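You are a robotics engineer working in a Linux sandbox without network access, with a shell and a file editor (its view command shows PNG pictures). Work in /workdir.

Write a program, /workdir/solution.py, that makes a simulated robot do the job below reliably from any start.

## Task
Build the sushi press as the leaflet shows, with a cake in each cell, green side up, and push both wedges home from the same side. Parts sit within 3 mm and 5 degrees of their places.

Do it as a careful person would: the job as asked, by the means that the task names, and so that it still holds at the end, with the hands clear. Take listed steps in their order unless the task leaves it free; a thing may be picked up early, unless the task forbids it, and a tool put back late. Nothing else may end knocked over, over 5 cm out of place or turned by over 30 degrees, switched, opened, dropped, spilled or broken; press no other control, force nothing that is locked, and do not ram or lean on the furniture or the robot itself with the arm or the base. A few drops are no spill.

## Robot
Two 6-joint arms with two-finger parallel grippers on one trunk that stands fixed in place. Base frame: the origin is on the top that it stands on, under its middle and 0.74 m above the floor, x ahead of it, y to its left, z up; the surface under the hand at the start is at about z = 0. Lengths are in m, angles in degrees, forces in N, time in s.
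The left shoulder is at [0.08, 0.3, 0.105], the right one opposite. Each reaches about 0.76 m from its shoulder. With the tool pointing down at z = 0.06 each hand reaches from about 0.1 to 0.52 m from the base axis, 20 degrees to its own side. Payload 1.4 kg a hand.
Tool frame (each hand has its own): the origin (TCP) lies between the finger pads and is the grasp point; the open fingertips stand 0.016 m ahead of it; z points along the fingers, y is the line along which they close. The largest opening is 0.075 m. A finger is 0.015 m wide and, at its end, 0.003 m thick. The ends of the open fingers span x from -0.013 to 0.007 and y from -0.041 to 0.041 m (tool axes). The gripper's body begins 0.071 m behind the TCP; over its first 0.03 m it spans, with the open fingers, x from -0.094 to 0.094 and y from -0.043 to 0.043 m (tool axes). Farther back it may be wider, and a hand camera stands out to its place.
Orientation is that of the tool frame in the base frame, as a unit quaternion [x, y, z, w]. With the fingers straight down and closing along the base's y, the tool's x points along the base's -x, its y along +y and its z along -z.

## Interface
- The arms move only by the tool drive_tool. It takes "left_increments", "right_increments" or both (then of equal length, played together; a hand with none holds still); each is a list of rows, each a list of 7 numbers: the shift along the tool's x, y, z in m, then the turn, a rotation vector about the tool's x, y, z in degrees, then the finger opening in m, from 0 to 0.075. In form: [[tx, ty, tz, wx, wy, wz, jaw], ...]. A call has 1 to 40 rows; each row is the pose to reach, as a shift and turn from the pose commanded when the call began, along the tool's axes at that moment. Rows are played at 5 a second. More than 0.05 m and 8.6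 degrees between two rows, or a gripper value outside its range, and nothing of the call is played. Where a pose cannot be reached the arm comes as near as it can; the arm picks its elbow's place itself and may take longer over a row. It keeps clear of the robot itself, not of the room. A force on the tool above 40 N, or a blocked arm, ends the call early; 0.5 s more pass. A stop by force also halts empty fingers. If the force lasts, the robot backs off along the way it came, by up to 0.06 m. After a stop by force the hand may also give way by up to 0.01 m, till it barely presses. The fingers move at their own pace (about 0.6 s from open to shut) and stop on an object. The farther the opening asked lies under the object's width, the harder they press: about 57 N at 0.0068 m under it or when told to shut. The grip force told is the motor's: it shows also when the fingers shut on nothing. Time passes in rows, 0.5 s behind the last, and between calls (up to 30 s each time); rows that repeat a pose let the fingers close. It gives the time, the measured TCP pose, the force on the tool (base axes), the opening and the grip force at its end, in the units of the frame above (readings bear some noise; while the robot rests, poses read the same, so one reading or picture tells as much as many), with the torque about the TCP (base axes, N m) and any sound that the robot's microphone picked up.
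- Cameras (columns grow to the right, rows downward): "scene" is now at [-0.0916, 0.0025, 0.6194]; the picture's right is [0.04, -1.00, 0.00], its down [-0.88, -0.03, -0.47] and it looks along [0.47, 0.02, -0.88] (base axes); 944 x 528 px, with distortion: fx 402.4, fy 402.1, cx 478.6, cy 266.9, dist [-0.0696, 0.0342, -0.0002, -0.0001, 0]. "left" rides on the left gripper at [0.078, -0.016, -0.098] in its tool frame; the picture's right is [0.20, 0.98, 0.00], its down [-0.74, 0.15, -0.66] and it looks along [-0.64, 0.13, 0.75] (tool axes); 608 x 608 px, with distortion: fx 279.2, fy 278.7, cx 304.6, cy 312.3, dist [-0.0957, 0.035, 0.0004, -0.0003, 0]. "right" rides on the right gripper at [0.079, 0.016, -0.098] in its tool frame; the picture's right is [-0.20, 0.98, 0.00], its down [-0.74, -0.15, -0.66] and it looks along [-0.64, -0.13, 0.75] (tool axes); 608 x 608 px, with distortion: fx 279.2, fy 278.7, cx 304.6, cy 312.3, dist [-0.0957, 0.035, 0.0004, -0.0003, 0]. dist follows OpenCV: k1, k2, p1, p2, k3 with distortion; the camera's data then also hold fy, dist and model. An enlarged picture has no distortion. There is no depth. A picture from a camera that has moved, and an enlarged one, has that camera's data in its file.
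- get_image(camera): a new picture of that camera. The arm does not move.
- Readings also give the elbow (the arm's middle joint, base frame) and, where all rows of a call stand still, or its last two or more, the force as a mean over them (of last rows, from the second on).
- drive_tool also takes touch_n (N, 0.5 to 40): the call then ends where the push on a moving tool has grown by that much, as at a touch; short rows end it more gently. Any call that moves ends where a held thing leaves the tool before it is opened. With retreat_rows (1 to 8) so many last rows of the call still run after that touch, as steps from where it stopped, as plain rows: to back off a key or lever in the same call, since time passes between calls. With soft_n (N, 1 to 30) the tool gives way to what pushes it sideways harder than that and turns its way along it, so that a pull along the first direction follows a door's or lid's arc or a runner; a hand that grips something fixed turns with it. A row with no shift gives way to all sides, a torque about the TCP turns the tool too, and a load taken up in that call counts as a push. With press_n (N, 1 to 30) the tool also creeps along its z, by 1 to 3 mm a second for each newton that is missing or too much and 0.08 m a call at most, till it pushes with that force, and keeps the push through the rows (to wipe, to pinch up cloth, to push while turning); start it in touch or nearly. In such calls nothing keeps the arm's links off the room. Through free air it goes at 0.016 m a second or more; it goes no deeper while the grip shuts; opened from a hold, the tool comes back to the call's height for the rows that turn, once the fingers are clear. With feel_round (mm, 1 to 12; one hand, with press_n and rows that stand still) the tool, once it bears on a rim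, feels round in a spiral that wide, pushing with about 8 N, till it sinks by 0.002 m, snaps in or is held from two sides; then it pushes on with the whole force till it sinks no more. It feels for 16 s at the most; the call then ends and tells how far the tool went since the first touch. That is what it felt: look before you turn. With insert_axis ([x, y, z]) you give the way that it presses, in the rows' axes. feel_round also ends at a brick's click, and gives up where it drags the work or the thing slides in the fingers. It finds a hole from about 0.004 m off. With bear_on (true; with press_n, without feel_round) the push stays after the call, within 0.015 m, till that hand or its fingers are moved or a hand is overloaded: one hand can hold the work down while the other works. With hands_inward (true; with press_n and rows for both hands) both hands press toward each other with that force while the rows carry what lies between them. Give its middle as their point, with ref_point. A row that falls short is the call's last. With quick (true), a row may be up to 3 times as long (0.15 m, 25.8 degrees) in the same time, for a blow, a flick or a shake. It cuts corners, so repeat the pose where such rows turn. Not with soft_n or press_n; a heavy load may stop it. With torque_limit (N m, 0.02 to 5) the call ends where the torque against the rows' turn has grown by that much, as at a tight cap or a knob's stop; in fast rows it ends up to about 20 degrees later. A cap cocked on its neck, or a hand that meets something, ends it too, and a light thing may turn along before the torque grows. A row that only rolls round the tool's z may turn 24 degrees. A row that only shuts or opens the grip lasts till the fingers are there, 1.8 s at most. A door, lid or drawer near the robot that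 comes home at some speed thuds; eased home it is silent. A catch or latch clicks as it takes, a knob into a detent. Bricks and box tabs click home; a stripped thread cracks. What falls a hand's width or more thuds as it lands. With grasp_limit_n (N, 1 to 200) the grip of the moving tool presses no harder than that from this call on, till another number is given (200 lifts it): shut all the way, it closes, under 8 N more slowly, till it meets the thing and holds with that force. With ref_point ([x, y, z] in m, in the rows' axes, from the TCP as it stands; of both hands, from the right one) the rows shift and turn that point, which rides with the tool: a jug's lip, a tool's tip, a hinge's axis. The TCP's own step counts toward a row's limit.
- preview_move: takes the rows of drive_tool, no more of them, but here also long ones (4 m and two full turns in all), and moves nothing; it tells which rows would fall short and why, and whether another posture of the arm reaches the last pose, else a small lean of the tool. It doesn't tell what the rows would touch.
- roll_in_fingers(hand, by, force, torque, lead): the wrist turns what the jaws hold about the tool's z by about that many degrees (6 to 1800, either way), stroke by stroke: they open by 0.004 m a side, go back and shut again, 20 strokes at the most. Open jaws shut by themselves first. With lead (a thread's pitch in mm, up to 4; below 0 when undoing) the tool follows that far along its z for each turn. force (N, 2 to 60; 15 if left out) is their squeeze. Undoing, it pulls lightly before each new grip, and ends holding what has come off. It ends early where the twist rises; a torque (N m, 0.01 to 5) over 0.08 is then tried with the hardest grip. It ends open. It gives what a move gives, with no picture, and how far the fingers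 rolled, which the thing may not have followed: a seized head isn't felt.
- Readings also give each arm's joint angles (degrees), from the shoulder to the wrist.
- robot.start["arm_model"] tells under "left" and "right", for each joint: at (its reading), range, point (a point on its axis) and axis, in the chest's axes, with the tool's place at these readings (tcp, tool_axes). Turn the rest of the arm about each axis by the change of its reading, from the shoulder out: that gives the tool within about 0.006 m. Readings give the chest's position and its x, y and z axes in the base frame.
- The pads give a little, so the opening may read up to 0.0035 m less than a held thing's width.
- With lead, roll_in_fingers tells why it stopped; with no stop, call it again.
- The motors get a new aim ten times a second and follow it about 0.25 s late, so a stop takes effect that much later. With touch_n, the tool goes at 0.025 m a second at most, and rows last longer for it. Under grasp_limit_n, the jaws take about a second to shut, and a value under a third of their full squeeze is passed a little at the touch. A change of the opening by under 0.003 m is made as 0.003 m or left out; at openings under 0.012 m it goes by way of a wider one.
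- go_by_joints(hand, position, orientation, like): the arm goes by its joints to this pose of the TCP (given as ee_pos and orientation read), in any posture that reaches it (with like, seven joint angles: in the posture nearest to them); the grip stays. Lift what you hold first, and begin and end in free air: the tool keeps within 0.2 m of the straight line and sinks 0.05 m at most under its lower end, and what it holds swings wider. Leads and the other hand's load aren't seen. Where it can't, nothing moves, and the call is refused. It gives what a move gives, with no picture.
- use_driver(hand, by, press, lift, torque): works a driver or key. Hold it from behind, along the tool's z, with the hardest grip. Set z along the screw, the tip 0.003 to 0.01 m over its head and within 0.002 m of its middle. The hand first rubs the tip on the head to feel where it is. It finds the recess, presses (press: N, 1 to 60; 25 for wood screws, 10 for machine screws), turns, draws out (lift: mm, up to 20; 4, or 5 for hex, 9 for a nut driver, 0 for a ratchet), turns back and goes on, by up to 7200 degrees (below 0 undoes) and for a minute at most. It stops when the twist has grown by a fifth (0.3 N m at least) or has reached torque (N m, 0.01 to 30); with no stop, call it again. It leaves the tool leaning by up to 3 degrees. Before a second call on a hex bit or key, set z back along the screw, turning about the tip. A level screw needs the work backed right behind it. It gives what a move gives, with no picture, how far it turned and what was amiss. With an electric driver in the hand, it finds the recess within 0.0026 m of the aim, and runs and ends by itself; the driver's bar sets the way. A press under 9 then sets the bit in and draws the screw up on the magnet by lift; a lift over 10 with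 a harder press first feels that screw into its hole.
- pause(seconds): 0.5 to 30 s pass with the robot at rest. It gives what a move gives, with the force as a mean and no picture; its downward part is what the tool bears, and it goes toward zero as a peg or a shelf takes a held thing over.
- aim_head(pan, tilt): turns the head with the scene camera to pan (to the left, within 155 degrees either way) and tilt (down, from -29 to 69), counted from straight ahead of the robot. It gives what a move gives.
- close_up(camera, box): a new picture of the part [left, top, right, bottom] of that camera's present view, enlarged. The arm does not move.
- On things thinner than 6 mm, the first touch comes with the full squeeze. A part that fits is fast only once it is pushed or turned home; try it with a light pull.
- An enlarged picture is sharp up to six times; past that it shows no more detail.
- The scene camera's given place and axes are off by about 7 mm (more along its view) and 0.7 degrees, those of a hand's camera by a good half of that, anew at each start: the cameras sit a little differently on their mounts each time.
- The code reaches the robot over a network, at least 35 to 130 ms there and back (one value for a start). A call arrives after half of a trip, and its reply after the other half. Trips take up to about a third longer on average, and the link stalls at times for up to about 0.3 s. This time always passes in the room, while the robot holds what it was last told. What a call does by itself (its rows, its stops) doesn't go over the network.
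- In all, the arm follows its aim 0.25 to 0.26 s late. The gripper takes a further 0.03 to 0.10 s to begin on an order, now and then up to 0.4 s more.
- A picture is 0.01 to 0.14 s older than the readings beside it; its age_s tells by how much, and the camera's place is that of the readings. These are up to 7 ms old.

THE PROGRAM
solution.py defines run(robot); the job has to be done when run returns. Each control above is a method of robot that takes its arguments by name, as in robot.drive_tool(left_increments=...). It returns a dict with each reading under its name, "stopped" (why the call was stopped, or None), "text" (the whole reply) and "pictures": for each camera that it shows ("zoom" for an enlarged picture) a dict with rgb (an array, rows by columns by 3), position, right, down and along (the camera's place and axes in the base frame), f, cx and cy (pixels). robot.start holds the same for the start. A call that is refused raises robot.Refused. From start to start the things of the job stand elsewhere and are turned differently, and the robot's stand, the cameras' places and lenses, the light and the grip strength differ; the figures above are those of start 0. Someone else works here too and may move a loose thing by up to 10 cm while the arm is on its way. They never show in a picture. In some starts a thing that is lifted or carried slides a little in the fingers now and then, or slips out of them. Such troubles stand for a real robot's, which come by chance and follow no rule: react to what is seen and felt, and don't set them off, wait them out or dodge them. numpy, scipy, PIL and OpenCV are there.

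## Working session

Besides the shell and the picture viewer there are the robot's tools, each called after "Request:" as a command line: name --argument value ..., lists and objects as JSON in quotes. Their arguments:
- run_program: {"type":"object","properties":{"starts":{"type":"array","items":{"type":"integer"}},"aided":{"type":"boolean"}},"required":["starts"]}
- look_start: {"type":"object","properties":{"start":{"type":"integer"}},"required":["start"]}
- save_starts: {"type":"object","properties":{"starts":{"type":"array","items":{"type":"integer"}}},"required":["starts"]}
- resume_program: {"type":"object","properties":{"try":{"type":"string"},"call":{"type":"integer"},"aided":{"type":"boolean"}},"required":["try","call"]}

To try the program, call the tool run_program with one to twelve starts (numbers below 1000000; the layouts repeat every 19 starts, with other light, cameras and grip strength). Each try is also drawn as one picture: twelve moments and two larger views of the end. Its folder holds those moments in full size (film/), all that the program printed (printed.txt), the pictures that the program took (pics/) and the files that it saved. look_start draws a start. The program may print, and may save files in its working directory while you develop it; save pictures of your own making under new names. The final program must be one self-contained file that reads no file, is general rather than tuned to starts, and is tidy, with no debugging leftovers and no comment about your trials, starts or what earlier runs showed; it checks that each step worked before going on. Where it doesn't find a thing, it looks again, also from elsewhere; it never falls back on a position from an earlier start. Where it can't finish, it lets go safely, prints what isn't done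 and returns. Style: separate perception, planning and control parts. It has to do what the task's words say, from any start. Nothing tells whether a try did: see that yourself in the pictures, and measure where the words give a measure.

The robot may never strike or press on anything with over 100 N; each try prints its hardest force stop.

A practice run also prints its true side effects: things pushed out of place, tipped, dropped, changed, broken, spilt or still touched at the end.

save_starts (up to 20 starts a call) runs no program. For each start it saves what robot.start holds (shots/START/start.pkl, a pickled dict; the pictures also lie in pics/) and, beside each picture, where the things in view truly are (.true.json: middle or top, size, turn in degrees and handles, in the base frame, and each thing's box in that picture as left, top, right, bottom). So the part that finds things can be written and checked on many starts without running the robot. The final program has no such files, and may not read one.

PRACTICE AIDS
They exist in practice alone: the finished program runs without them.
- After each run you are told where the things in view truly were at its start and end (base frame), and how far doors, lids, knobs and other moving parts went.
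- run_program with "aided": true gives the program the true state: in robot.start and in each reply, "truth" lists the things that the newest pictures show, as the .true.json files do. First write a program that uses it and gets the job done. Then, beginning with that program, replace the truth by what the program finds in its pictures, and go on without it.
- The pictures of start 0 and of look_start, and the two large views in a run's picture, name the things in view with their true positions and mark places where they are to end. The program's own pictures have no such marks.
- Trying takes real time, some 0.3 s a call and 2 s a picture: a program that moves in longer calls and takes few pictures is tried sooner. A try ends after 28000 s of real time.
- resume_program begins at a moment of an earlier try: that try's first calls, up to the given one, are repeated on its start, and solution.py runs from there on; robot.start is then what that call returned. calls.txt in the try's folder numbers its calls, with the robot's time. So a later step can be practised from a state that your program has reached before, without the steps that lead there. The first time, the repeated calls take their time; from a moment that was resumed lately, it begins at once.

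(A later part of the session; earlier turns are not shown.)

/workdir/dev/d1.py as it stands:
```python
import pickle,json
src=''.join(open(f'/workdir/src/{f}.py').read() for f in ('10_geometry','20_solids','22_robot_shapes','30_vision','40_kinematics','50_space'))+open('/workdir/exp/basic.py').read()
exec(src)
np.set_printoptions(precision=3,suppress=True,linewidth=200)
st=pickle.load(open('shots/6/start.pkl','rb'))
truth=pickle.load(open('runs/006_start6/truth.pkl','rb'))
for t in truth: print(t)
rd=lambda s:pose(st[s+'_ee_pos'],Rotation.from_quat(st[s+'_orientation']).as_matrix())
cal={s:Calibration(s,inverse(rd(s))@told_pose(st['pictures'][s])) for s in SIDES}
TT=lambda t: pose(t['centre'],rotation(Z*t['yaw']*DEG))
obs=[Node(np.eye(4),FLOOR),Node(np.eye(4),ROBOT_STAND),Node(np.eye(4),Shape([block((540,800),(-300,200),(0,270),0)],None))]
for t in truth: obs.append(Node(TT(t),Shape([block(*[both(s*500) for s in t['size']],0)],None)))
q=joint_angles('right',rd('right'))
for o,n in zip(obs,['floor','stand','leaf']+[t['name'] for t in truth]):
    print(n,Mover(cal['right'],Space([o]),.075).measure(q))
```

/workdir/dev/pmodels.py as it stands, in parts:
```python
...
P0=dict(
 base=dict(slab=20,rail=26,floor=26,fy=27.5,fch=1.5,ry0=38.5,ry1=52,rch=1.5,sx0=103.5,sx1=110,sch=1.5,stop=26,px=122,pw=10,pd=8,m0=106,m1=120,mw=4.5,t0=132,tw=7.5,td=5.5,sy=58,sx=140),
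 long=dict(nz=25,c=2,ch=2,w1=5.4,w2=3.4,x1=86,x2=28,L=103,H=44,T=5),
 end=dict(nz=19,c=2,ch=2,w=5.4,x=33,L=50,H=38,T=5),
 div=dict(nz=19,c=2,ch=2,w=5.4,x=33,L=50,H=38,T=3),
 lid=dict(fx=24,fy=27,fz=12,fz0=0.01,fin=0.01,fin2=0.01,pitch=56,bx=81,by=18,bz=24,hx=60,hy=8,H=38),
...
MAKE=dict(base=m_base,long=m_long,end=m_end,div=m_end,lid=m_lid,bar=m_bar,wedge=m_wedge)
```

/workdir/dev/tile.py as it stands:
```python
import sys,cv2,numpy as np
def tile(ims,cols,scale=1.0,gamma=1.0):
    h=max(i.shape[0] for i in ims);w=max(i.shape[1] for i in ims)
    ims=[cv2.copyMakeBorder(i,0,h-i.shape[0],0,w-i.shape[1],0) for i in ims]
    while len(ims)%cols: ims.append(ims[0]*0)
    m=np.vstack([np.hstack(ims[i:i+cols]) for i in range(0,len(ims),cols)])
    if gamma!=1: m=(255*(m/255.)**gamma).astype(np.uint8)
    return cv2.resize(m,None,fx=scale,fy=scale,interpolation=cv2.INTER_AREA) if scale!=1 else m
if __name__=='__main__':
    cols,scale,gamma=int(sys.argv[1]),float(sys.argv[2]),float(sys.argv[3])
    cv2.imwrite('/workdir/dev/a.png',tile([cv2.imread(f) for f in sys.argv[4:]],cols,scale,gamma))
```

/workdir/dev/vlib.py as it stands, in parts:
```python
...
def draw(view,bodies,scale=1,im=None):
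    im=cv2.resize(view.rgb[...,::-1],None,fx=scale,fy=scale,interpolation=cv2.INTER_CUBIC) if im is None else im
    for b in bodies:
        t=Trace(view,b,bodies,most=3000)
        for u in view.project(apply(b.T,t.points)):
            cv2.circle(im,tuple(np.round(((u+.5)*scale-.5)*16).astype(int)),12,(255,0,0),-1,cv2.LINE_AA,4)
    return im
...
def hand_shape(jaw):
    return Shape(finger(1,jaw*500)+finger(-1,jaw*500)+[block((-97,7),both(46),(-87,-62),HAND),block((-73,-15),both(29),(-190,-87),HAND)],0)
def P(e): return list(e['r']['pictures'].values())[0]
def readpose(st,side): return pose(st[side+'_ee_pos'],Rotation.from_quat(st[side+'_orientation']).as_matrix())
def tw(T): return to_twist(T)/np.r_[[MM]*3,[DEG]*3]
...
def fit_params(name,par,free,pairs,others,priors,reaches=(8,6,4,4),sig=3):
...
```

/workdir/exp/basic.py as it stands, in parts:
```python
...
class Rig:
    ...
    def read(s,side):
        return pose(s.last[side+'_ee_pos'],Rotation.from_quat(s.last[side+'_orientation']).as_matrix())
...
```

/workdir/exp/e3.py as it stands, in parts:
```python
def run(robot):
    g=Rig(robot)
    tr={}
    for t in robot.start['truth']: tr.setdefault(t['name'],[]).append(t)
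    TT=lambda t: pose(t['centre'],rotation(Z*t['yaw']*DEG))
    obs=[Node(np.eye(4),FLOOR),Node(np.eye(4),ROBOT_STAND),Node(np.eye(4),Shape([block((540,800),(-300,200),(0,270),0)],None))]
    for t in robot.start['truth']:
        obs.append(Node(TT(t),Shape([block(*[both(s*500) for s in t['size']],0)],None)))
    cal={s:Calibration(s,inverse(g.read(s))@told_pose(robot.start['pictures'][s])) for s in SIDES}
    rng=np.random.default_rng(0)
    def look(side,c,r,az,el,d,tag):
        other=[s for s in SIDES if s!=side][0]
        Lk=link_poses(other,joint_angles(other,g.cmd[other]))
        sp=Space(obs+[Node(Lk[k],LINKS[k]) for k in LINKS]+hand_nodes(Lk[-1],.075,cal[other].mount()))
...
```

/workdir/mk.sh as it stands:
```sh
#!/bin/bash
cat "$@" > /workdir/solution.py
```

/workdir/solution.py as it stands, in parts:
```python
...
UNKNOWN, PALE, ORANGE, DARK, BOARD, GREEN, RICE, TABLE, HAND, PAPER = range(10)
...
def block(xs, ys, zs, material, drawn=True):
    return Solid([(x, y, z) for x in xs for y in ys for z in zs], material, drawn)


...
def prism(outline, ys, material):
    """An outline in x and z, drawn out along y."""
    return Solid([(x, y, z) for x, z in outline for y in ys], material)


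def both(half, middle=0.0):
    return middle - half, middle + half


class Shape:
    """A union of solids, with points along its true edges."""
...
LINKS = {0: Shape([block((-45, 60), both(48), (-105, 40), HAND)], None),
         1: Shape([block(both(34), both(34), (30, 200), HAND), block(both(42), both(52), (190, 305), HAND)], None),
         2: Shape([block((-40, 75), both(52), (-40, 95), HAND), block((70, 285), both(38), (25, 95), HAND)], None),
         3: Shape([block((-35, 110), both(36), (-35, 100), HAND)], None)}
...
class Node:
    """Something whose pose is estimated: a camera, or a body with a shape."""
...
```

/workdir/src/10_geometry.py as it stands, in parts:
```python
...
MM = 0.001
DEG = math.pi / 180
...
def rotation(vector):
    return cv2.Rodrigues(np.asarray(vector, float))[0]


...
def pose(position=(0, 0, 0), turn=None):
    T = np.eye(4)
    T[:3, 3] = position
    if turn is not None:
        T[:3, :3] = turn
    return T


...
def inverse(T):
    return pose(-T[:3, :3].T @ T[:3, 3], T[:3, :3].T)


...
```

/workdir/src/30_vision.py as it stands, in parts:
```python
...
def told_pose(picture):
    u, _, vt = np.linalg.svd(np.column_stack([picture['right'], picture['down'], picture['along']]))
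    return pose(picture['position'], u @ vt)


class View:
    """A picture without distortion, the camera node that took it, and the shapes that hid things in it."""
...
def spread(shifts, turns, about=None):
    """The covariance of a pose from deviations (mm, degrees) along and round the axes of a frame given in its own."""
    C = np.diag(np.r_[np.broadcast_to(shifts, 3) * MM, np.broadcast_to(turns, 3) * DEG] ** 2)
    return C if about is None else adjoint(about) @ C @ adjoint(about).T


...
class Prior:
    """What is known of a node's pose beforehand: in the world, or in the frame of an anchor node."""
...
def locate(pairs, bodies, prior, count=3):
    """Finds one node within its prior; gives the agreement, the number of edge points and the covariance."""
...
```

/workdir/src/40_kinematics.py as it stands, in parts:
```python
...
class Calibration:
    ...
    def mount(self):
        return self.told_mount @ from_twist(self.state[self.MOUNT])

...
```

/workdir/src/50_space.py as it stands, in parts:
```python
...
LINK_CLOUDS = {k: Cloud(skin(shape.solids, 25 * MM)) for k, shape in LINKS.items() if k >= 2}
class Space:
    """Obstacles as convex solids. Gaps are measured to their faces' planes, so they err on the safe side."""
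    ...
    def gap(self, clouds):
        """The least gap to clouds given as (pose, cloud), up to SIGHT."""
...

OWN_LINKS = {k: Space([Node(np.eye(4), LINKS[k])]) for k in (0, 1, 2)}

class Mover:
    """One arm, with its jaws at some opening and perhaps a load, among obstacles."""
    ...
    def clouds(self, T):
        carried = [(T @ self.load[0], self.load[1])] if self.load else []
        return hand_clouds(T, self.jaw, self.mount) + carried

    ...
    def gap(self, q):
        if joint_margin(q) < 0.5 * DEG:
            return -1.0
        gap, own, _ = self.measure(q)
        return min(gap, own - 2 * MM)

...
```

```bash
cd /workdir && cat >> dev/d1.py <<'E'
print('----')
mv=Mover(cal['right'],Space(obs[2:3]),.075)
links=cal['right'].links(q); cl=mv.clouds(links[-1])
for k,sp in OWN_LINKS.items():
    print(k,[round(sp.gap([(inverse(links[k])@T,c)]),3) for T,c in cl])
print([round(mv.space.gap([c]),3) for c in cl+[(links[k],c) for k,c in LINK_CLOUDS.items()]])
for k,L in enumerate(links): print(k,L[:3].ravel())
print(cal['right'].mount())
import inspect
E
python3 dev/d1.py | sed -n '/----/,$p'; ls runs/005_start6/film runs/006_start6/film
```

```text
----
0 [0.03, 0.03, 0.03, 0.03, 0.03, 0.03]
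1 [0.03, 0.03, 0.03, 0.03, 0.03, 0.03]
2 [0.03, 0.03, 0.03, 0.03, 0.011, 0.03]
[0.03, 0.03, 0.03, 0.03, 0.03, 0.03, 0.03, -0.002]
0 [ 1.    -0.003  0.     0.06   0.003  1.     0.    -0.3    0.     0.     1.     0.105]
1 [ 0.907 -0.003  0.421  0.08   0.003  1.     0.001 -0.3   -0.421  0.     0.907  0.105]
2 [ 0.991 -0.003  0.133  0.191  0.003  1.     0.    -0.3   -0.133  0.     0.991  0.344]
3 [-0.002 -0.003  1.     0.442 -0.     1.     0.003 -0.299 -1.     0.    -0.002  0.371]
4 [-0.002 -0.003  1.     0.442  0.002  1.     0.003 -0.299 -1.     0.002 -0.002  0.297]
5 [-0.002  0.004  1.     0.442  0.002  1.    -0.004 -0.299 -1.     0.002 -0.002  0.297]
6 [-1.     0.004 -0.002  0.398  0.004  1.     0.002 -0.298  0.002  0.002 -1.     0.131]
[[-0.202 -0.739 -0.643  0.079]
 [ 0.979 -0.152 -0.132  0.016]
 [-0.    -0.657  0.754 -0.098]
 [ 0.     0.     0.     1.   ]]
runs/005_start6/film:
00_0s.png
01_0s.png
02_2s.png
03_2s.png
04_7s.png
05_7s.png
06_12s.png
07_12s.png
08_16s.png
09_16s.png
10_16s.png
11_16s.png

runs/006_start6/film:
00_0s.png
01_17s.png
02_31s.png
03_51s.png
04_70s.png
05_88s.png
06_99s.png
07_119s.png
08_146s.png
09_174s.png
10_199s.png
11_223s.png
```

View /workdir/runs/006_start6/film.png

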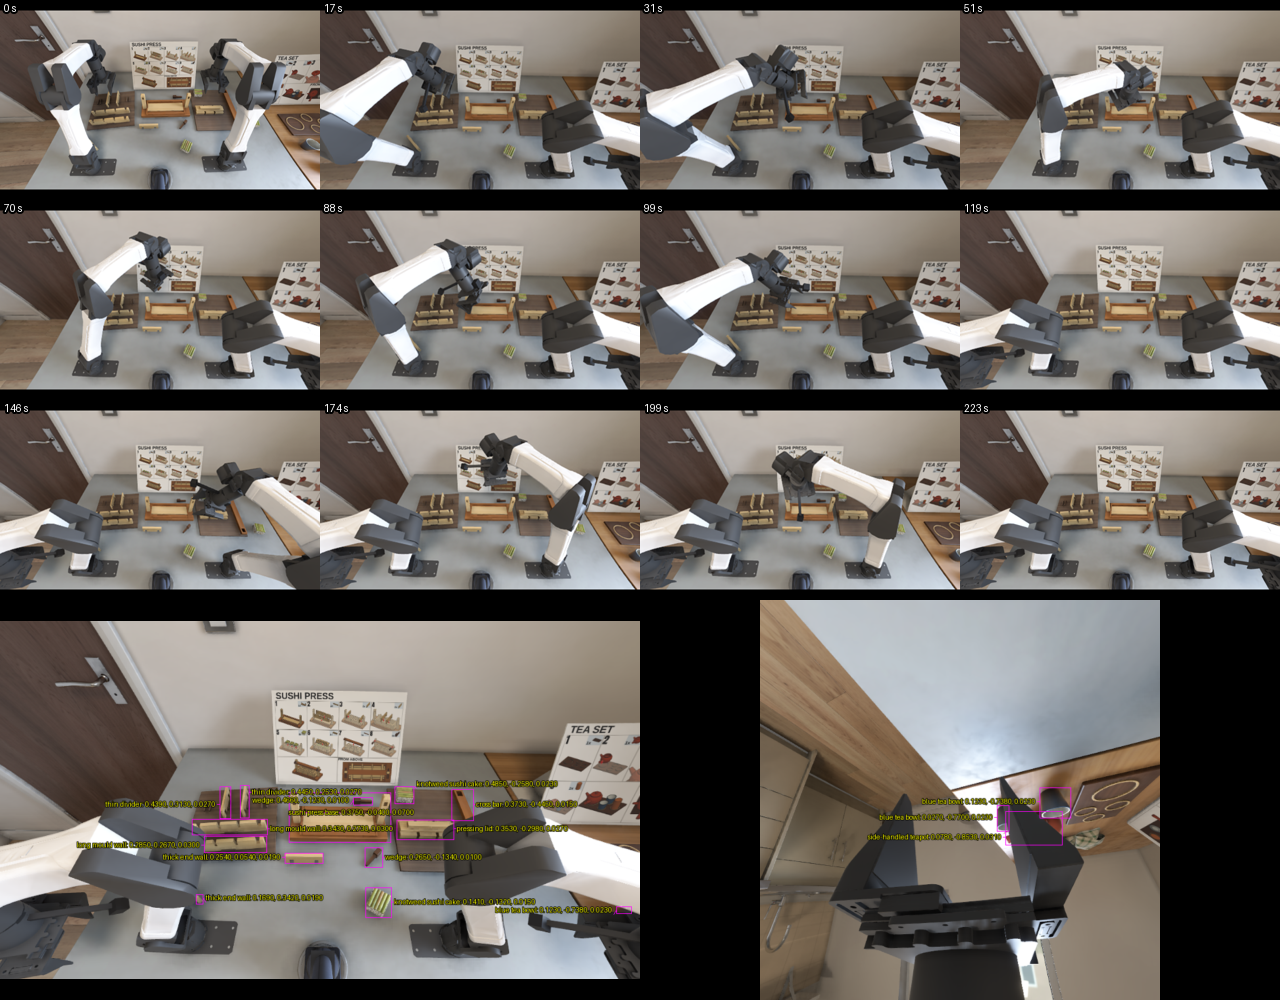

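```bash
cd /workdir && python3 - <<'E'
import re
s=open('src/50_space.py').read()
s=s.replace("OWN_LINKS = {k: Space([Node(np.eye(4), LINKS[k])]) for k in (0, 1, 2)}","OWN_LINKS = {k: Space([Node(np.eye(4), LINKS[k])]) for k in (0, 1)}\nOWN_LINKS[2] = Space([Node(np.eye(4), Shape([block((-40, 190), both(45), (0, 95), HAND)], None))])")
open('src/50_space.py','w').write(s)
s=open('exp/e3.py').read()
s=s.replace("block((540,800),(-300,200),(0,270),0)","prism([(540,0),(800,0),(800,270),(620,270)],(-300,200),0)")
open('exp/e3.py','w').write(s)
E
./mk.sh src/10* src/20* src/22* src/30* src/40* src/50* exp/basic.py exp/e3.py
cat > dev/fake.py <<'E'
import pickle,sys,time
exec(open('/workdir/solution.py').read())
class Fake:
    def __init__(s):
        s.start=pickle.load(open('/workdir/shots/6/start.pkl','rb')); s.start['truth']=pickle.load(open('/workdir/runs/006_start6/truth.pkl','rb'))
    def drive_tool(s,**k): return dict(s.start,stopped=None)
    def get_image(s,camera): return s.start
    def close_up(s,camera,box): return dict(pictures=dict(zoom=None))
import os; os.chdir('/tmp')
t=time.time(); run(Fake()); print(time.time()-t)
E
timeout 500 python3 dev/fake.py; python3 - <<'E'
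import json,glob
for s in range(19):
    for t in json.load(open(f'/workdir/shots/{s}/pics/000_scene.true.json')):
        if 'leaflet' in t['name'] or 'base' in t['name'] or 'card' in t['name']: print(s,t['name'],t.get('centre') or t,t['size'],t['yaw'])
E
```

```text
wedge 595 14 0.2s el 20.86451623536757
wedge 2553 14 0.3s el 43.72412413035967
wedge 486 6 0.0s el 84.38386454265662
wedge 10 13 0.1s el 20.12125665643432
cake 620 13 0.1s el 22.075757719917014
cake 2043 8 0.1s el 49.12152633010512
cake 92 8 0.1s el 80.40380212106442
lid 0 21 0.3s el 12.0
lid 152 11 0.1s el 20.079911583549205
lid 5 4 0.0s el 70.00757222624922
lid 604 4 0.1s el 22.990561298447304
bar 4 10 0.3s el 30.041953609552703
bar 127 8 0.0s el 71.15941207251564
bar 0 6 0.0s el 70.0
no base 180 15
base 1357 9 0.6s el 66.40737627965655
base 1725 2 0.0s el 66.21598832753808
base 5 8 0.2s el 5.008678299350377
base 23 6 0.2s el 20.09309029767065
long 0 6 0.1s el 14.999999999999998
end 206 13 0.1s el 15.591457636087204
div 1308 17 0.3s el 52.07440471405092
board 0 2 0.0s el 75.0
18.8259494304657Traceback (most recent call last):
  File "<stdin>", line 4, in <module>
TypeError: string indices must be integers, not 'str'
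```

Request:
run_program --starts '[6]' --aided true

```text
start 6: the program ran to its end; ended at 208 s after 75 calls; force stops 0; side effects: none; picture: runs/008_start6/film.png
truly, at the start (base frame, m): sushi press base middle [0.375, -0.04, 0.07], turned -90.0 degrees; long mould wall middle [0.285, 0.267, 0.03], turned -84.0 degrees; thick end wall middle [0.169, 0.342, 0.019], turned -130.0 degrees; thin divider middle [0.439, 0.313, 0.027], turned 6.0 degrees; long mould wall middle [0.343, 0.273, 0.03], turned -84.0 degrees; thick end wall middle [0.254, 0.054, 0.019], turned -90.0 degrees; thin divider middle [0.445, 0.253, 0.027], turned 6.0 degrees; knotweed sushi cake middle [0.141, -0.132, 0.015], turned -119.0 degrees; knotweed sushi cake middle [0.485, -0.258, 0.023], turned 176.0 degrees; knotweed sushi cake middle [0.263, -0.537, 0.015], turned -102.0 degrees; pressing lid middle [0.353, -0.298, 0.027], turned -91.0 degrees; cross bar middle [0.373, -0.445, 0.015], turned -1.0 degrees; wedge middle [0.265, -0.134, 0.01], turned 46.0 degrees; wedge middle [0.466, -0.123, 0.01], turned -177.0 degrees; sushi mould board middle [0.385, 0.277, 0.008], turned -84.0 degrees; sushi cake board middle [0.375, -0.337, 0.004], turned -91.0 degrees
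truly, at the end (base frame, m): sushi press base middle [0.375, -0.04, 0.07], turned -90.0 degrees; long mould wall middle [0.285, 0.267, 0.03], turned -84.0 degrees; thick end wall middle [0.169, 0.342, 0.019], turned -130.0 degrees; thin divider middle [0.439, 0.313, 0.027], turned 6.0 degrees; long mould wall middle [0.343, 0.273, 0.03], turned -84.0 degrees; thick end wall middle [0.254, 0.054, 0.019], turned -90.0 degrees; thin divider middle [0.445, 0.253, 0.027], turned 6.0 degrees; knotweed sushi cake middle [0.135, -0.07, 0.015], turned -124.0 degrees; knotweed sushi cake middle [0.485, -0.258, 0.023], turned 176.0 degrees; knotweed sushi cake middle [0.263, -0.537, 0.015], turned -102.0 degrees; pressing lid middle [0.353, -0.298, 0.027], turned -91.0 degrees; cross bar middle [0.373, -0.445, 0.015], turned -1.0 degrees; wedge middle [0.265, -0.134, 0.01], turned 46.0 degrees; wedge middle [0.466, -0.123, 0.01], turned -177.0 degrees; sushi mould board middle [0.385, 0.277, 0.008], turned -84.0 degrees; sushi cake board middle [0.375, -0.337, 0.004], turned -91.0 degrees
wedge 595 14 0.3s el 20.86451623536757
wedge 2553 14 0.2s el 43.72412413035967
wedge 486 6 0.0s el 84.38386454265662
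wedge 10 13 0.1s el 20.12125665643432
cake 620 13 0.1s el 22.075757719917014
cake 2043 8 0.1s el 49.12152633010512
cake 92 8 0.1s el 80.40380212106442
lid 0 21 0.5s el 12.0
lid 152 11 0.2s el 20.079911583549205
lid 5 4 0.1s el 70.00757222624922
lid 604 4 0.0s el 22.990561298447304
bar 4 10 0.5s el 30.041953609552703
bar 127 8 0.0s el 71.15941207251564
bar 0 6 0.1s el 70.0
no base 180 15
base 1357 9 0.4s el 66.40737627965655
base 1725 2 0.0s el 66.21598832753808
base 5 8 0.4s el 5.008678299350377
base 23 6 0.4s el 20.09309029767065
long 0 6 0.1s el 14.999999999999998
end 206 13 0.1s el 15.591457636087204
div 1308 17 0.2s el 52.07440471405092
board 0 2 0.0s el 75.0
```

```bash
cd /workdir && ls runs/008_start6/pics | grep zoom.png | tr '\n' ' '; python3 dev/tile.py 3 0.8 0.75 $(ls runs/008_start6/pics/*zoom.png | head -9); cp dev/a.png dev/m0.png; python3 dev/tile.py 3 0.8 0.75 $(ls runs/008_start6/pics/*zoom.png | sed -n 10,18p); cp dev/a.png dev/m1.png; python3 dev/tile.py 2 0.9 0.75 $(ls runs/008_start6/pics/*zoom.png | sed -n 19,22p); cp dev/a.png dev/m2.png
```

```text
005_zoom.png 011_zoom.png 015_zoom.png 019_zoom.png 024_zoom.png 028_zoom.png 032_zoom.png 037_zoom.png 042_zoom.png 046_zoom.png 050_zoom.png 055_zoom.png 059_zoom.png 062_zoom.png 067_zoom.png 070_zoom.png 074_zoom.png 077_zoom.png 082_zoom.png 085_zoom.png 090_zoom.png 093_zoom.png 
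```

View /workdir/dev/m0.png

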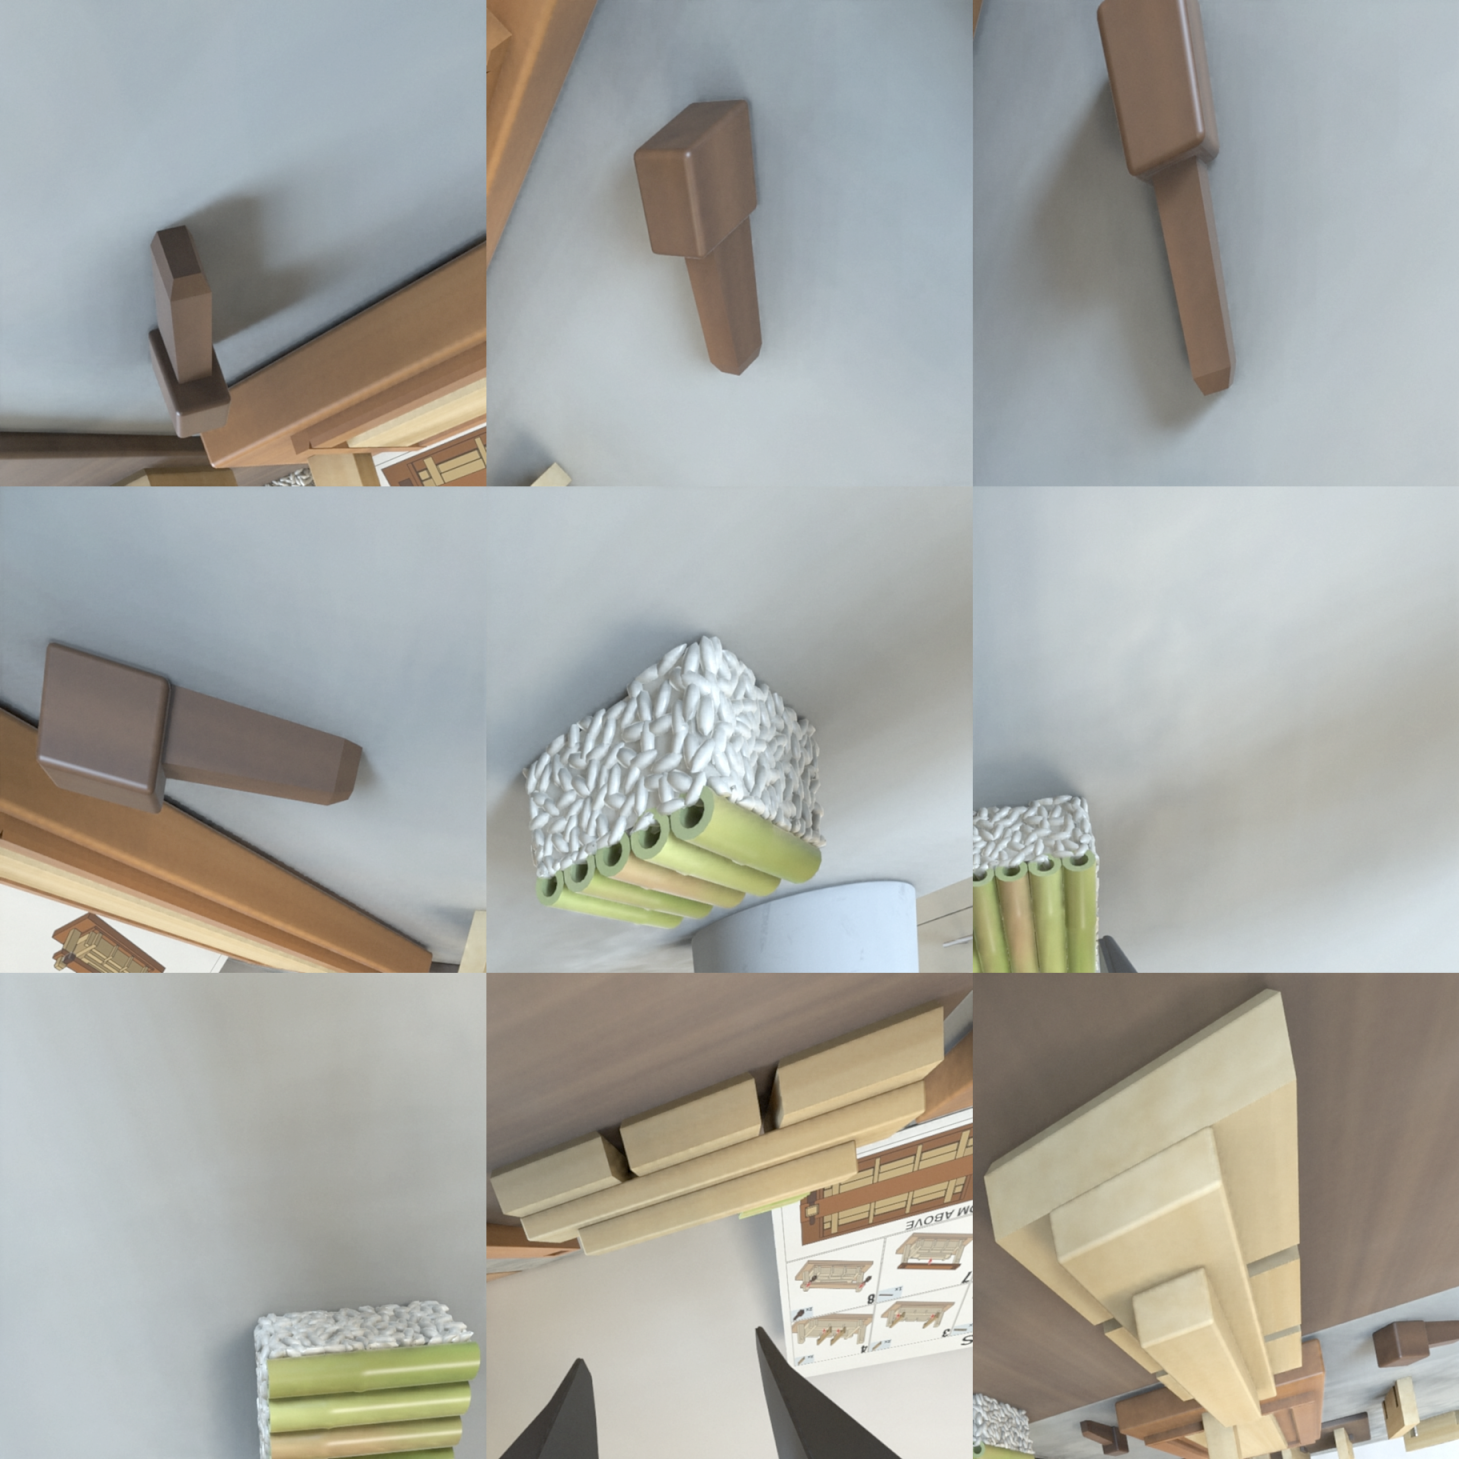

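View /workdir/dev/m1.png

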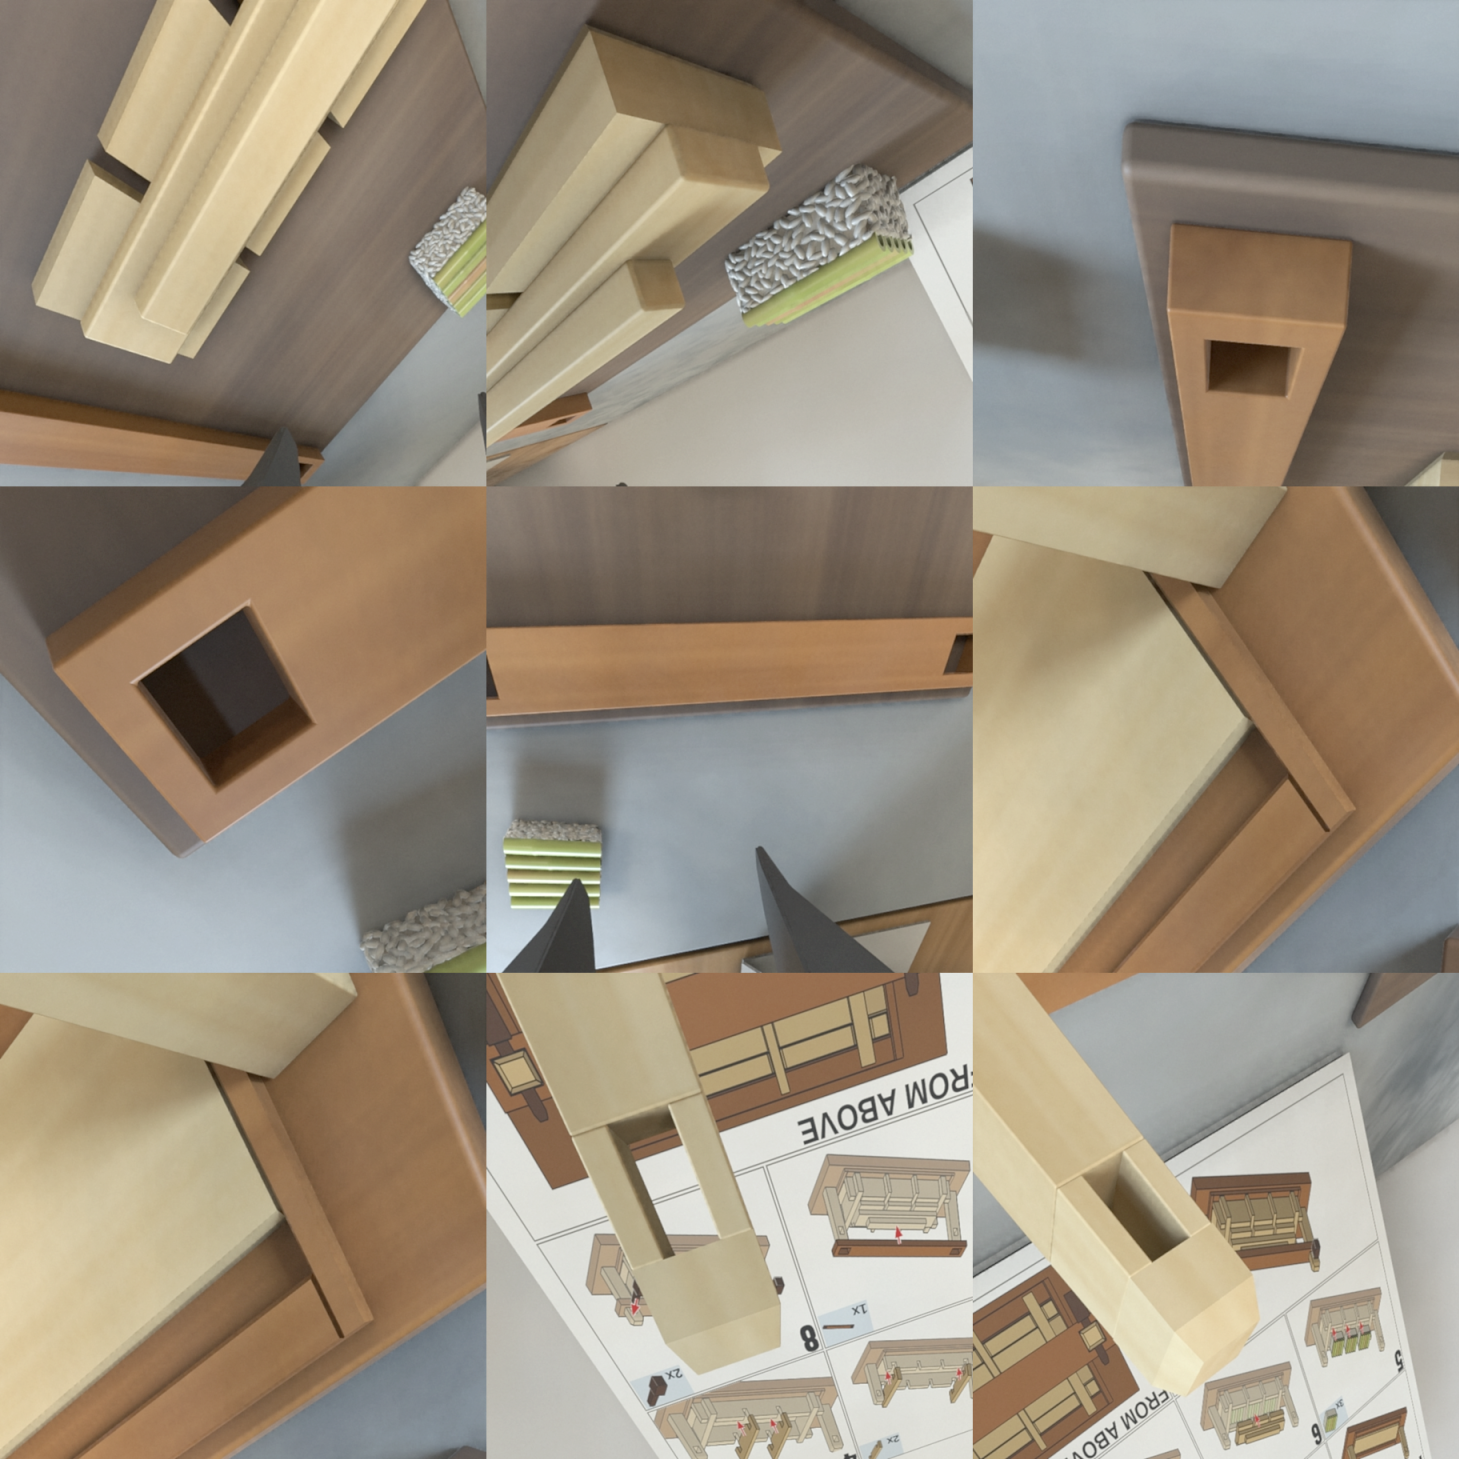

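View /workdir/dev/m2.png

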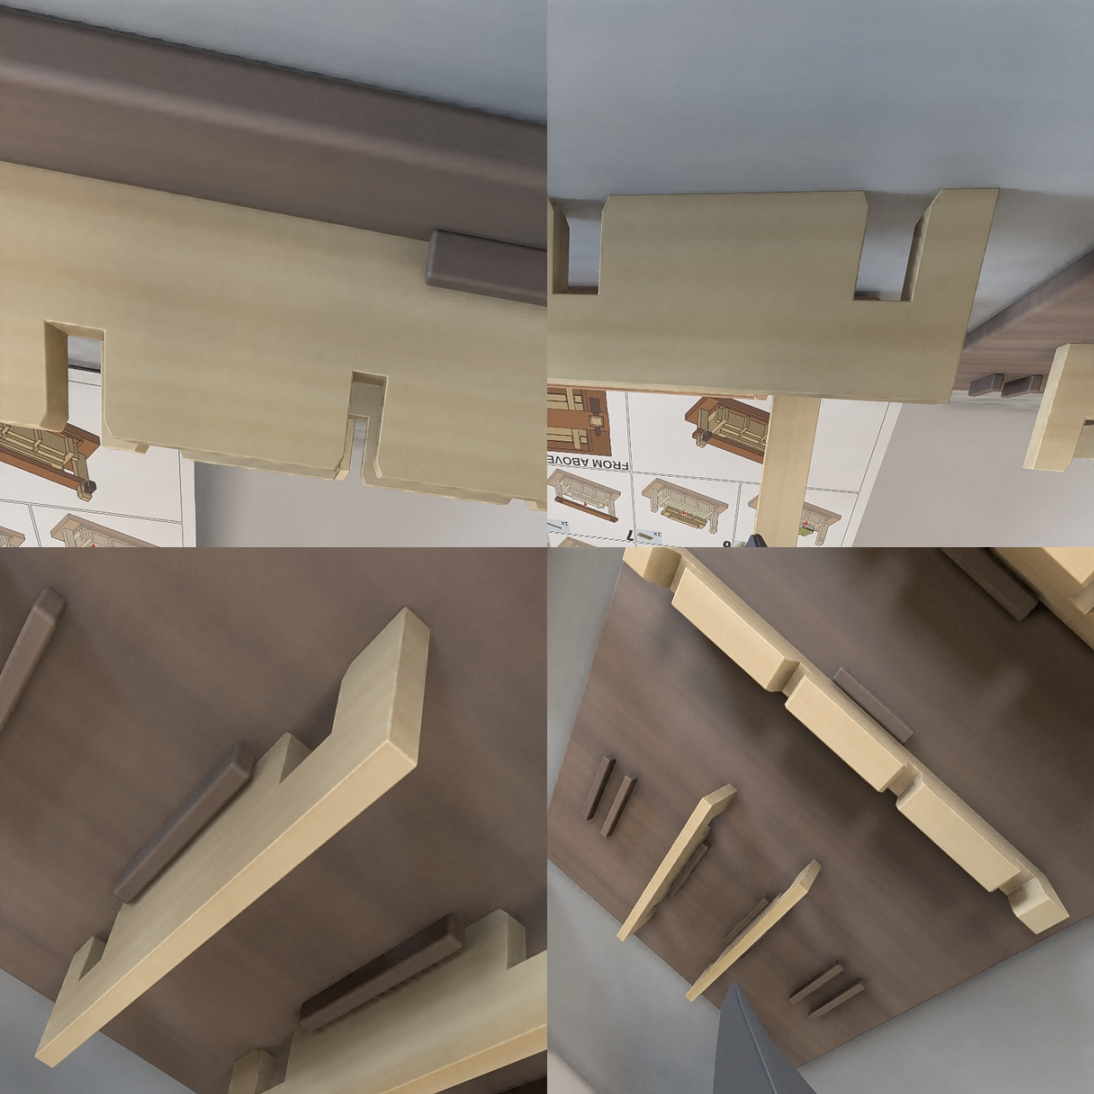

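```bash
cd /workdir && cat > dev/f4.py <<'E'
exec(open('/workdir/dev/vlib.py').read())
log=pickle.load(open('runs/008_start6/log.pkl','rb')); truth=pickle.load(open('runs/008_start6/truth.pkl','rb'))
tr={}
for t in truth: tr.setdefault(t['name'],[]).append(t)
def TT(t): return pose(np.r_[t['centre'][:2],t['foot_top_z'][0]],rotation(Z*t['yaw']*DEG))
what={'wedge':tr['wedge'][0],'lid':tr['pressing lid'][0],'bar':tr['cross bar'][0],'base':tr['sushi press base'][0],'long':tr['long mould wall'][0],'end':tr['thick end wall'][1],'div':tr['thin divider'][1]}
name=sys.argv[1]; par=dict(P0[name]); par.update(eval(sys.argv[3]) if len(sys.argv)>3 else {})
body=Node(TT(what[name]),Shape(MAKE[name](**par),1*MM)); body.name=name
pairs=[];priors=[]
ents=[e for e in log if e['kind']=='pic']
for raw,z in zip(ents[::2],ents[1::2]):
    if z['tag']!=name: continue
    cam=Node(told_pose(P(raw))); scr=[Node(readpose(raw['state'],raw['cam']),hand_shape(.075))]
    v0=View(P(raw),cam,scr); v=View(P(z),Node(told_pose(P(z))),scr)
    rel=inverse(cam.T)@v.camera.T
    pr=Prior(cam,spread(8,2.5)); a=locate([(v0,body)],[body],pr)
    v.camera.T=cam.T@rel
    pz=Prior(v.camera,spread(1.5,.5)); b=locate([(v,body)],[body],pz)
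    print(a[:2],b[:2],tw(inverse(told_pose(P(z)))@v.camera.T))
    pairs.append((v,body)); priors.append(Prior(v.camera,spread(8,2.5)))
if sys.argv[2]: par=fit_params(name,par,sys.argv[2].split(','),pairs,[],priors,reaches=(14,10,8,6,5))
body.shape=Shape(MAKE[name](**par),.7*MM)
cv2.imwrite('dev/a.png',tile([draw(v,[body]) for v,b in pairs],2,1,.75))
E
python3 dev/f4.py wedge hy,w,z1,z2,ty,tw,tz0,tz1
```

```text
(0.30444380973977825, 347) (0.1358793193610359, 346) [13.42  5.37 -9.24 -0.24  1.83 -1.06]
(0.7181731761353495, 306) (0.5532876740033228, 306) [ 1.35 18.19 -6.98  3.55 -1.04 -1.48]
(0.6445157819886077, 189) (0.4223158494856491, 205) [-2.45 -0.82  0.99 -2.1   1.84  2.3 ]
(0.6050941686674398, 312) (0.5520609966008444, 312) [10.07  5.25 -9.32 -2.19 -0.25 -0.04]
14 0.471 hy=-8.52(0.08) w=4.04(0.03) z1=13.60(0.08) z2=10.09(0.11) ty=26.02(0.12) tw=2.47(0.17) tz0=0.01(0.37) tz1=8.27(0.23)
10 0.492 hy=-8.65(0.08) w=4.04(0.03) z1=13.62(0.08) z2=10.12(0.11) ty=26.06(0.12) tw=2.53(0.17) tz0=-0.05(0.34) tz1=8.35(0.22)
8 0.515 hy=-8.64(0.08) w=4.04(0.03) z1=13.62(0.08) z2=10.11(0.11) ty=26.08(0.12) tw=2.63(0.18) tz0=-0.01(0.33) tz1=8.35(0.22)
6 0.524 hy=-8.65(0.08) w=4.05(0.03) z1=13.61(0.08) z2=10.10(0.11) ty=26.07(0.12) tw=2.65(0.17) tz0=-0.02(0.34) tz1=8.26(0.25)
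5 0.526 hy=-8.68(0.08) w=4.04(0.03) z1=13.61(0.08) z2=10.10(0.11) ty=26.08(0.12) tw=2.67(0.17) tz0=-0.00(0.34) tz1=8.24(0.25)
```

View /workdir/dev/a.png

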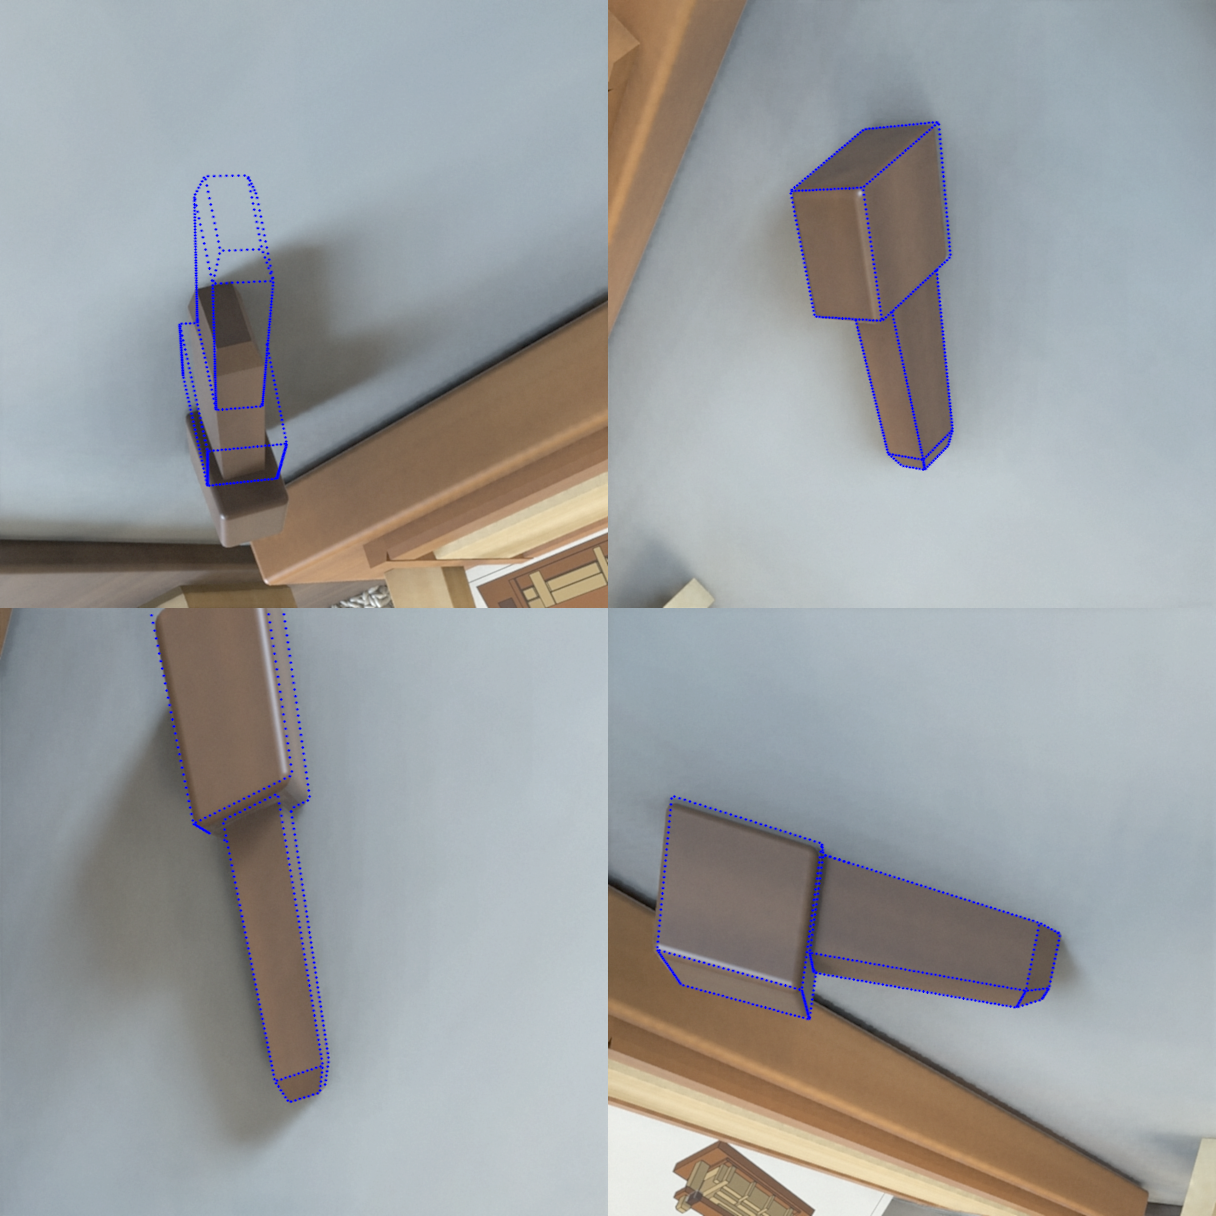

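```bash
cd /workdir && (python3 dev/f4.py lid fx,fy,fz,fin,fin2,bx,by,bz,hx,hy "dict(fin=2,fin2=2,fx=24.5,fy=27)"; cp dev/a.png dev/m0.png; python3 dev/f4.py bar hw,hd,hw0,hd0,px ; cp dev/a.png dev/m1.png; python3 dev/f4.py base slab,rail,floor,fy,fch,ry0,ry1,rch,sx0,sx1,sch,stop,m0,m1,mw,t0,tw,td "dict(m1=121,sx0=104,rch=1,sch=1,fch=1)"; cp dev/a.png dev/m2.png ) | grep -v '^1[04] \|^8 \|^6 '; python3 dev/tile.py 2 0.7 1 dev/m0.png dev/m2.png
```

```text
(0.5204621060513622, 681) (0.5222611733547577, 679) [  7.85  -6.16 -18.74  -6.09  -0.64  -0.56]
(0.4667474181772763, 694) (0.4044431515217641, 679) [12.32 -2.68 -5.9   1.6   0.81 -2.04]
(0.5523324772146414, 544) (0.49687928983689145, 586) [ 6.14  0.3  -5.58 -0.   -1.34 -1.24]
(0.43938893525863254, 680) (0.3129420707008282, 569) [-15.41  -1.48  -2.69  -0.88  -0.55   0.27]
5 0.473 fx=25.28(0.07) fy=26.86(0.06) fz=12.06(0.04) fin=2.49(0.06) fin2=2.13(0.07) bx=81.32(0.07) by=17.58(0.05) bz=24.69(0.04) hx=59.76(0.10) hy=7.63(0.03)
(0.892851895096942, 701) (0.8680820489521395, 522) [ -0.16   3.   -16.81  -0.23  -0.4   -2.56]
(0.7500996194146226, 425) (0.6589141378826164, 405) [ 0.36  2.23 -7.59 -3.18  2.22  0.96]
(0.93624212434727, 674) (0.954677939408778, 1015) [-2.22  0.69 -3.28 -1.96  0.91  0.09]
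5 0.876 hw=10.95(0.05) hd=9.09(0.03) hw0=10.87(0.07) hd0=9.14(0.07) px=121.97(0.07)
(0.6813990489731132, 567) (0.5677036343683652, 528) [ 4.52  9.01 -6.23  1.77 -1.73 -1.19]
(0.7013034405682164, 579) (0.5811178999502781, 577) [ 3.37 10.31 -7.    2.22 -1.45 -1.44]
(0.7044957370938405, 221) (0.5744421604818138, 211) [ 11.06   4.73 -10.97  -1.62  -0.12   1.58]
(0.6078109273926522, 470) (0.5659933860659412, 357) [  9.2   -2.84 -12.44  -1.45   1.23  -1.66]
5 0.739 slab=18.46(0.41) rail=19.30(2.13) floor=22.78(0.41) fy=27.59(0.03) fch=1.53(0.03) ry0=38.08(0.05) ry1=52.08(0.04) rch=-0.01(2.13) sx0=103.11(0.06) sx1=110.27(0.05) sch=-0.18(0.16) stop=18.98(0.45) m0=105.49(0.10) m1=120.44(0.13) mw=4.90(0.04) t0=131.46(0.11) tw=6.92(0.13) td=4.58(0.19)
```

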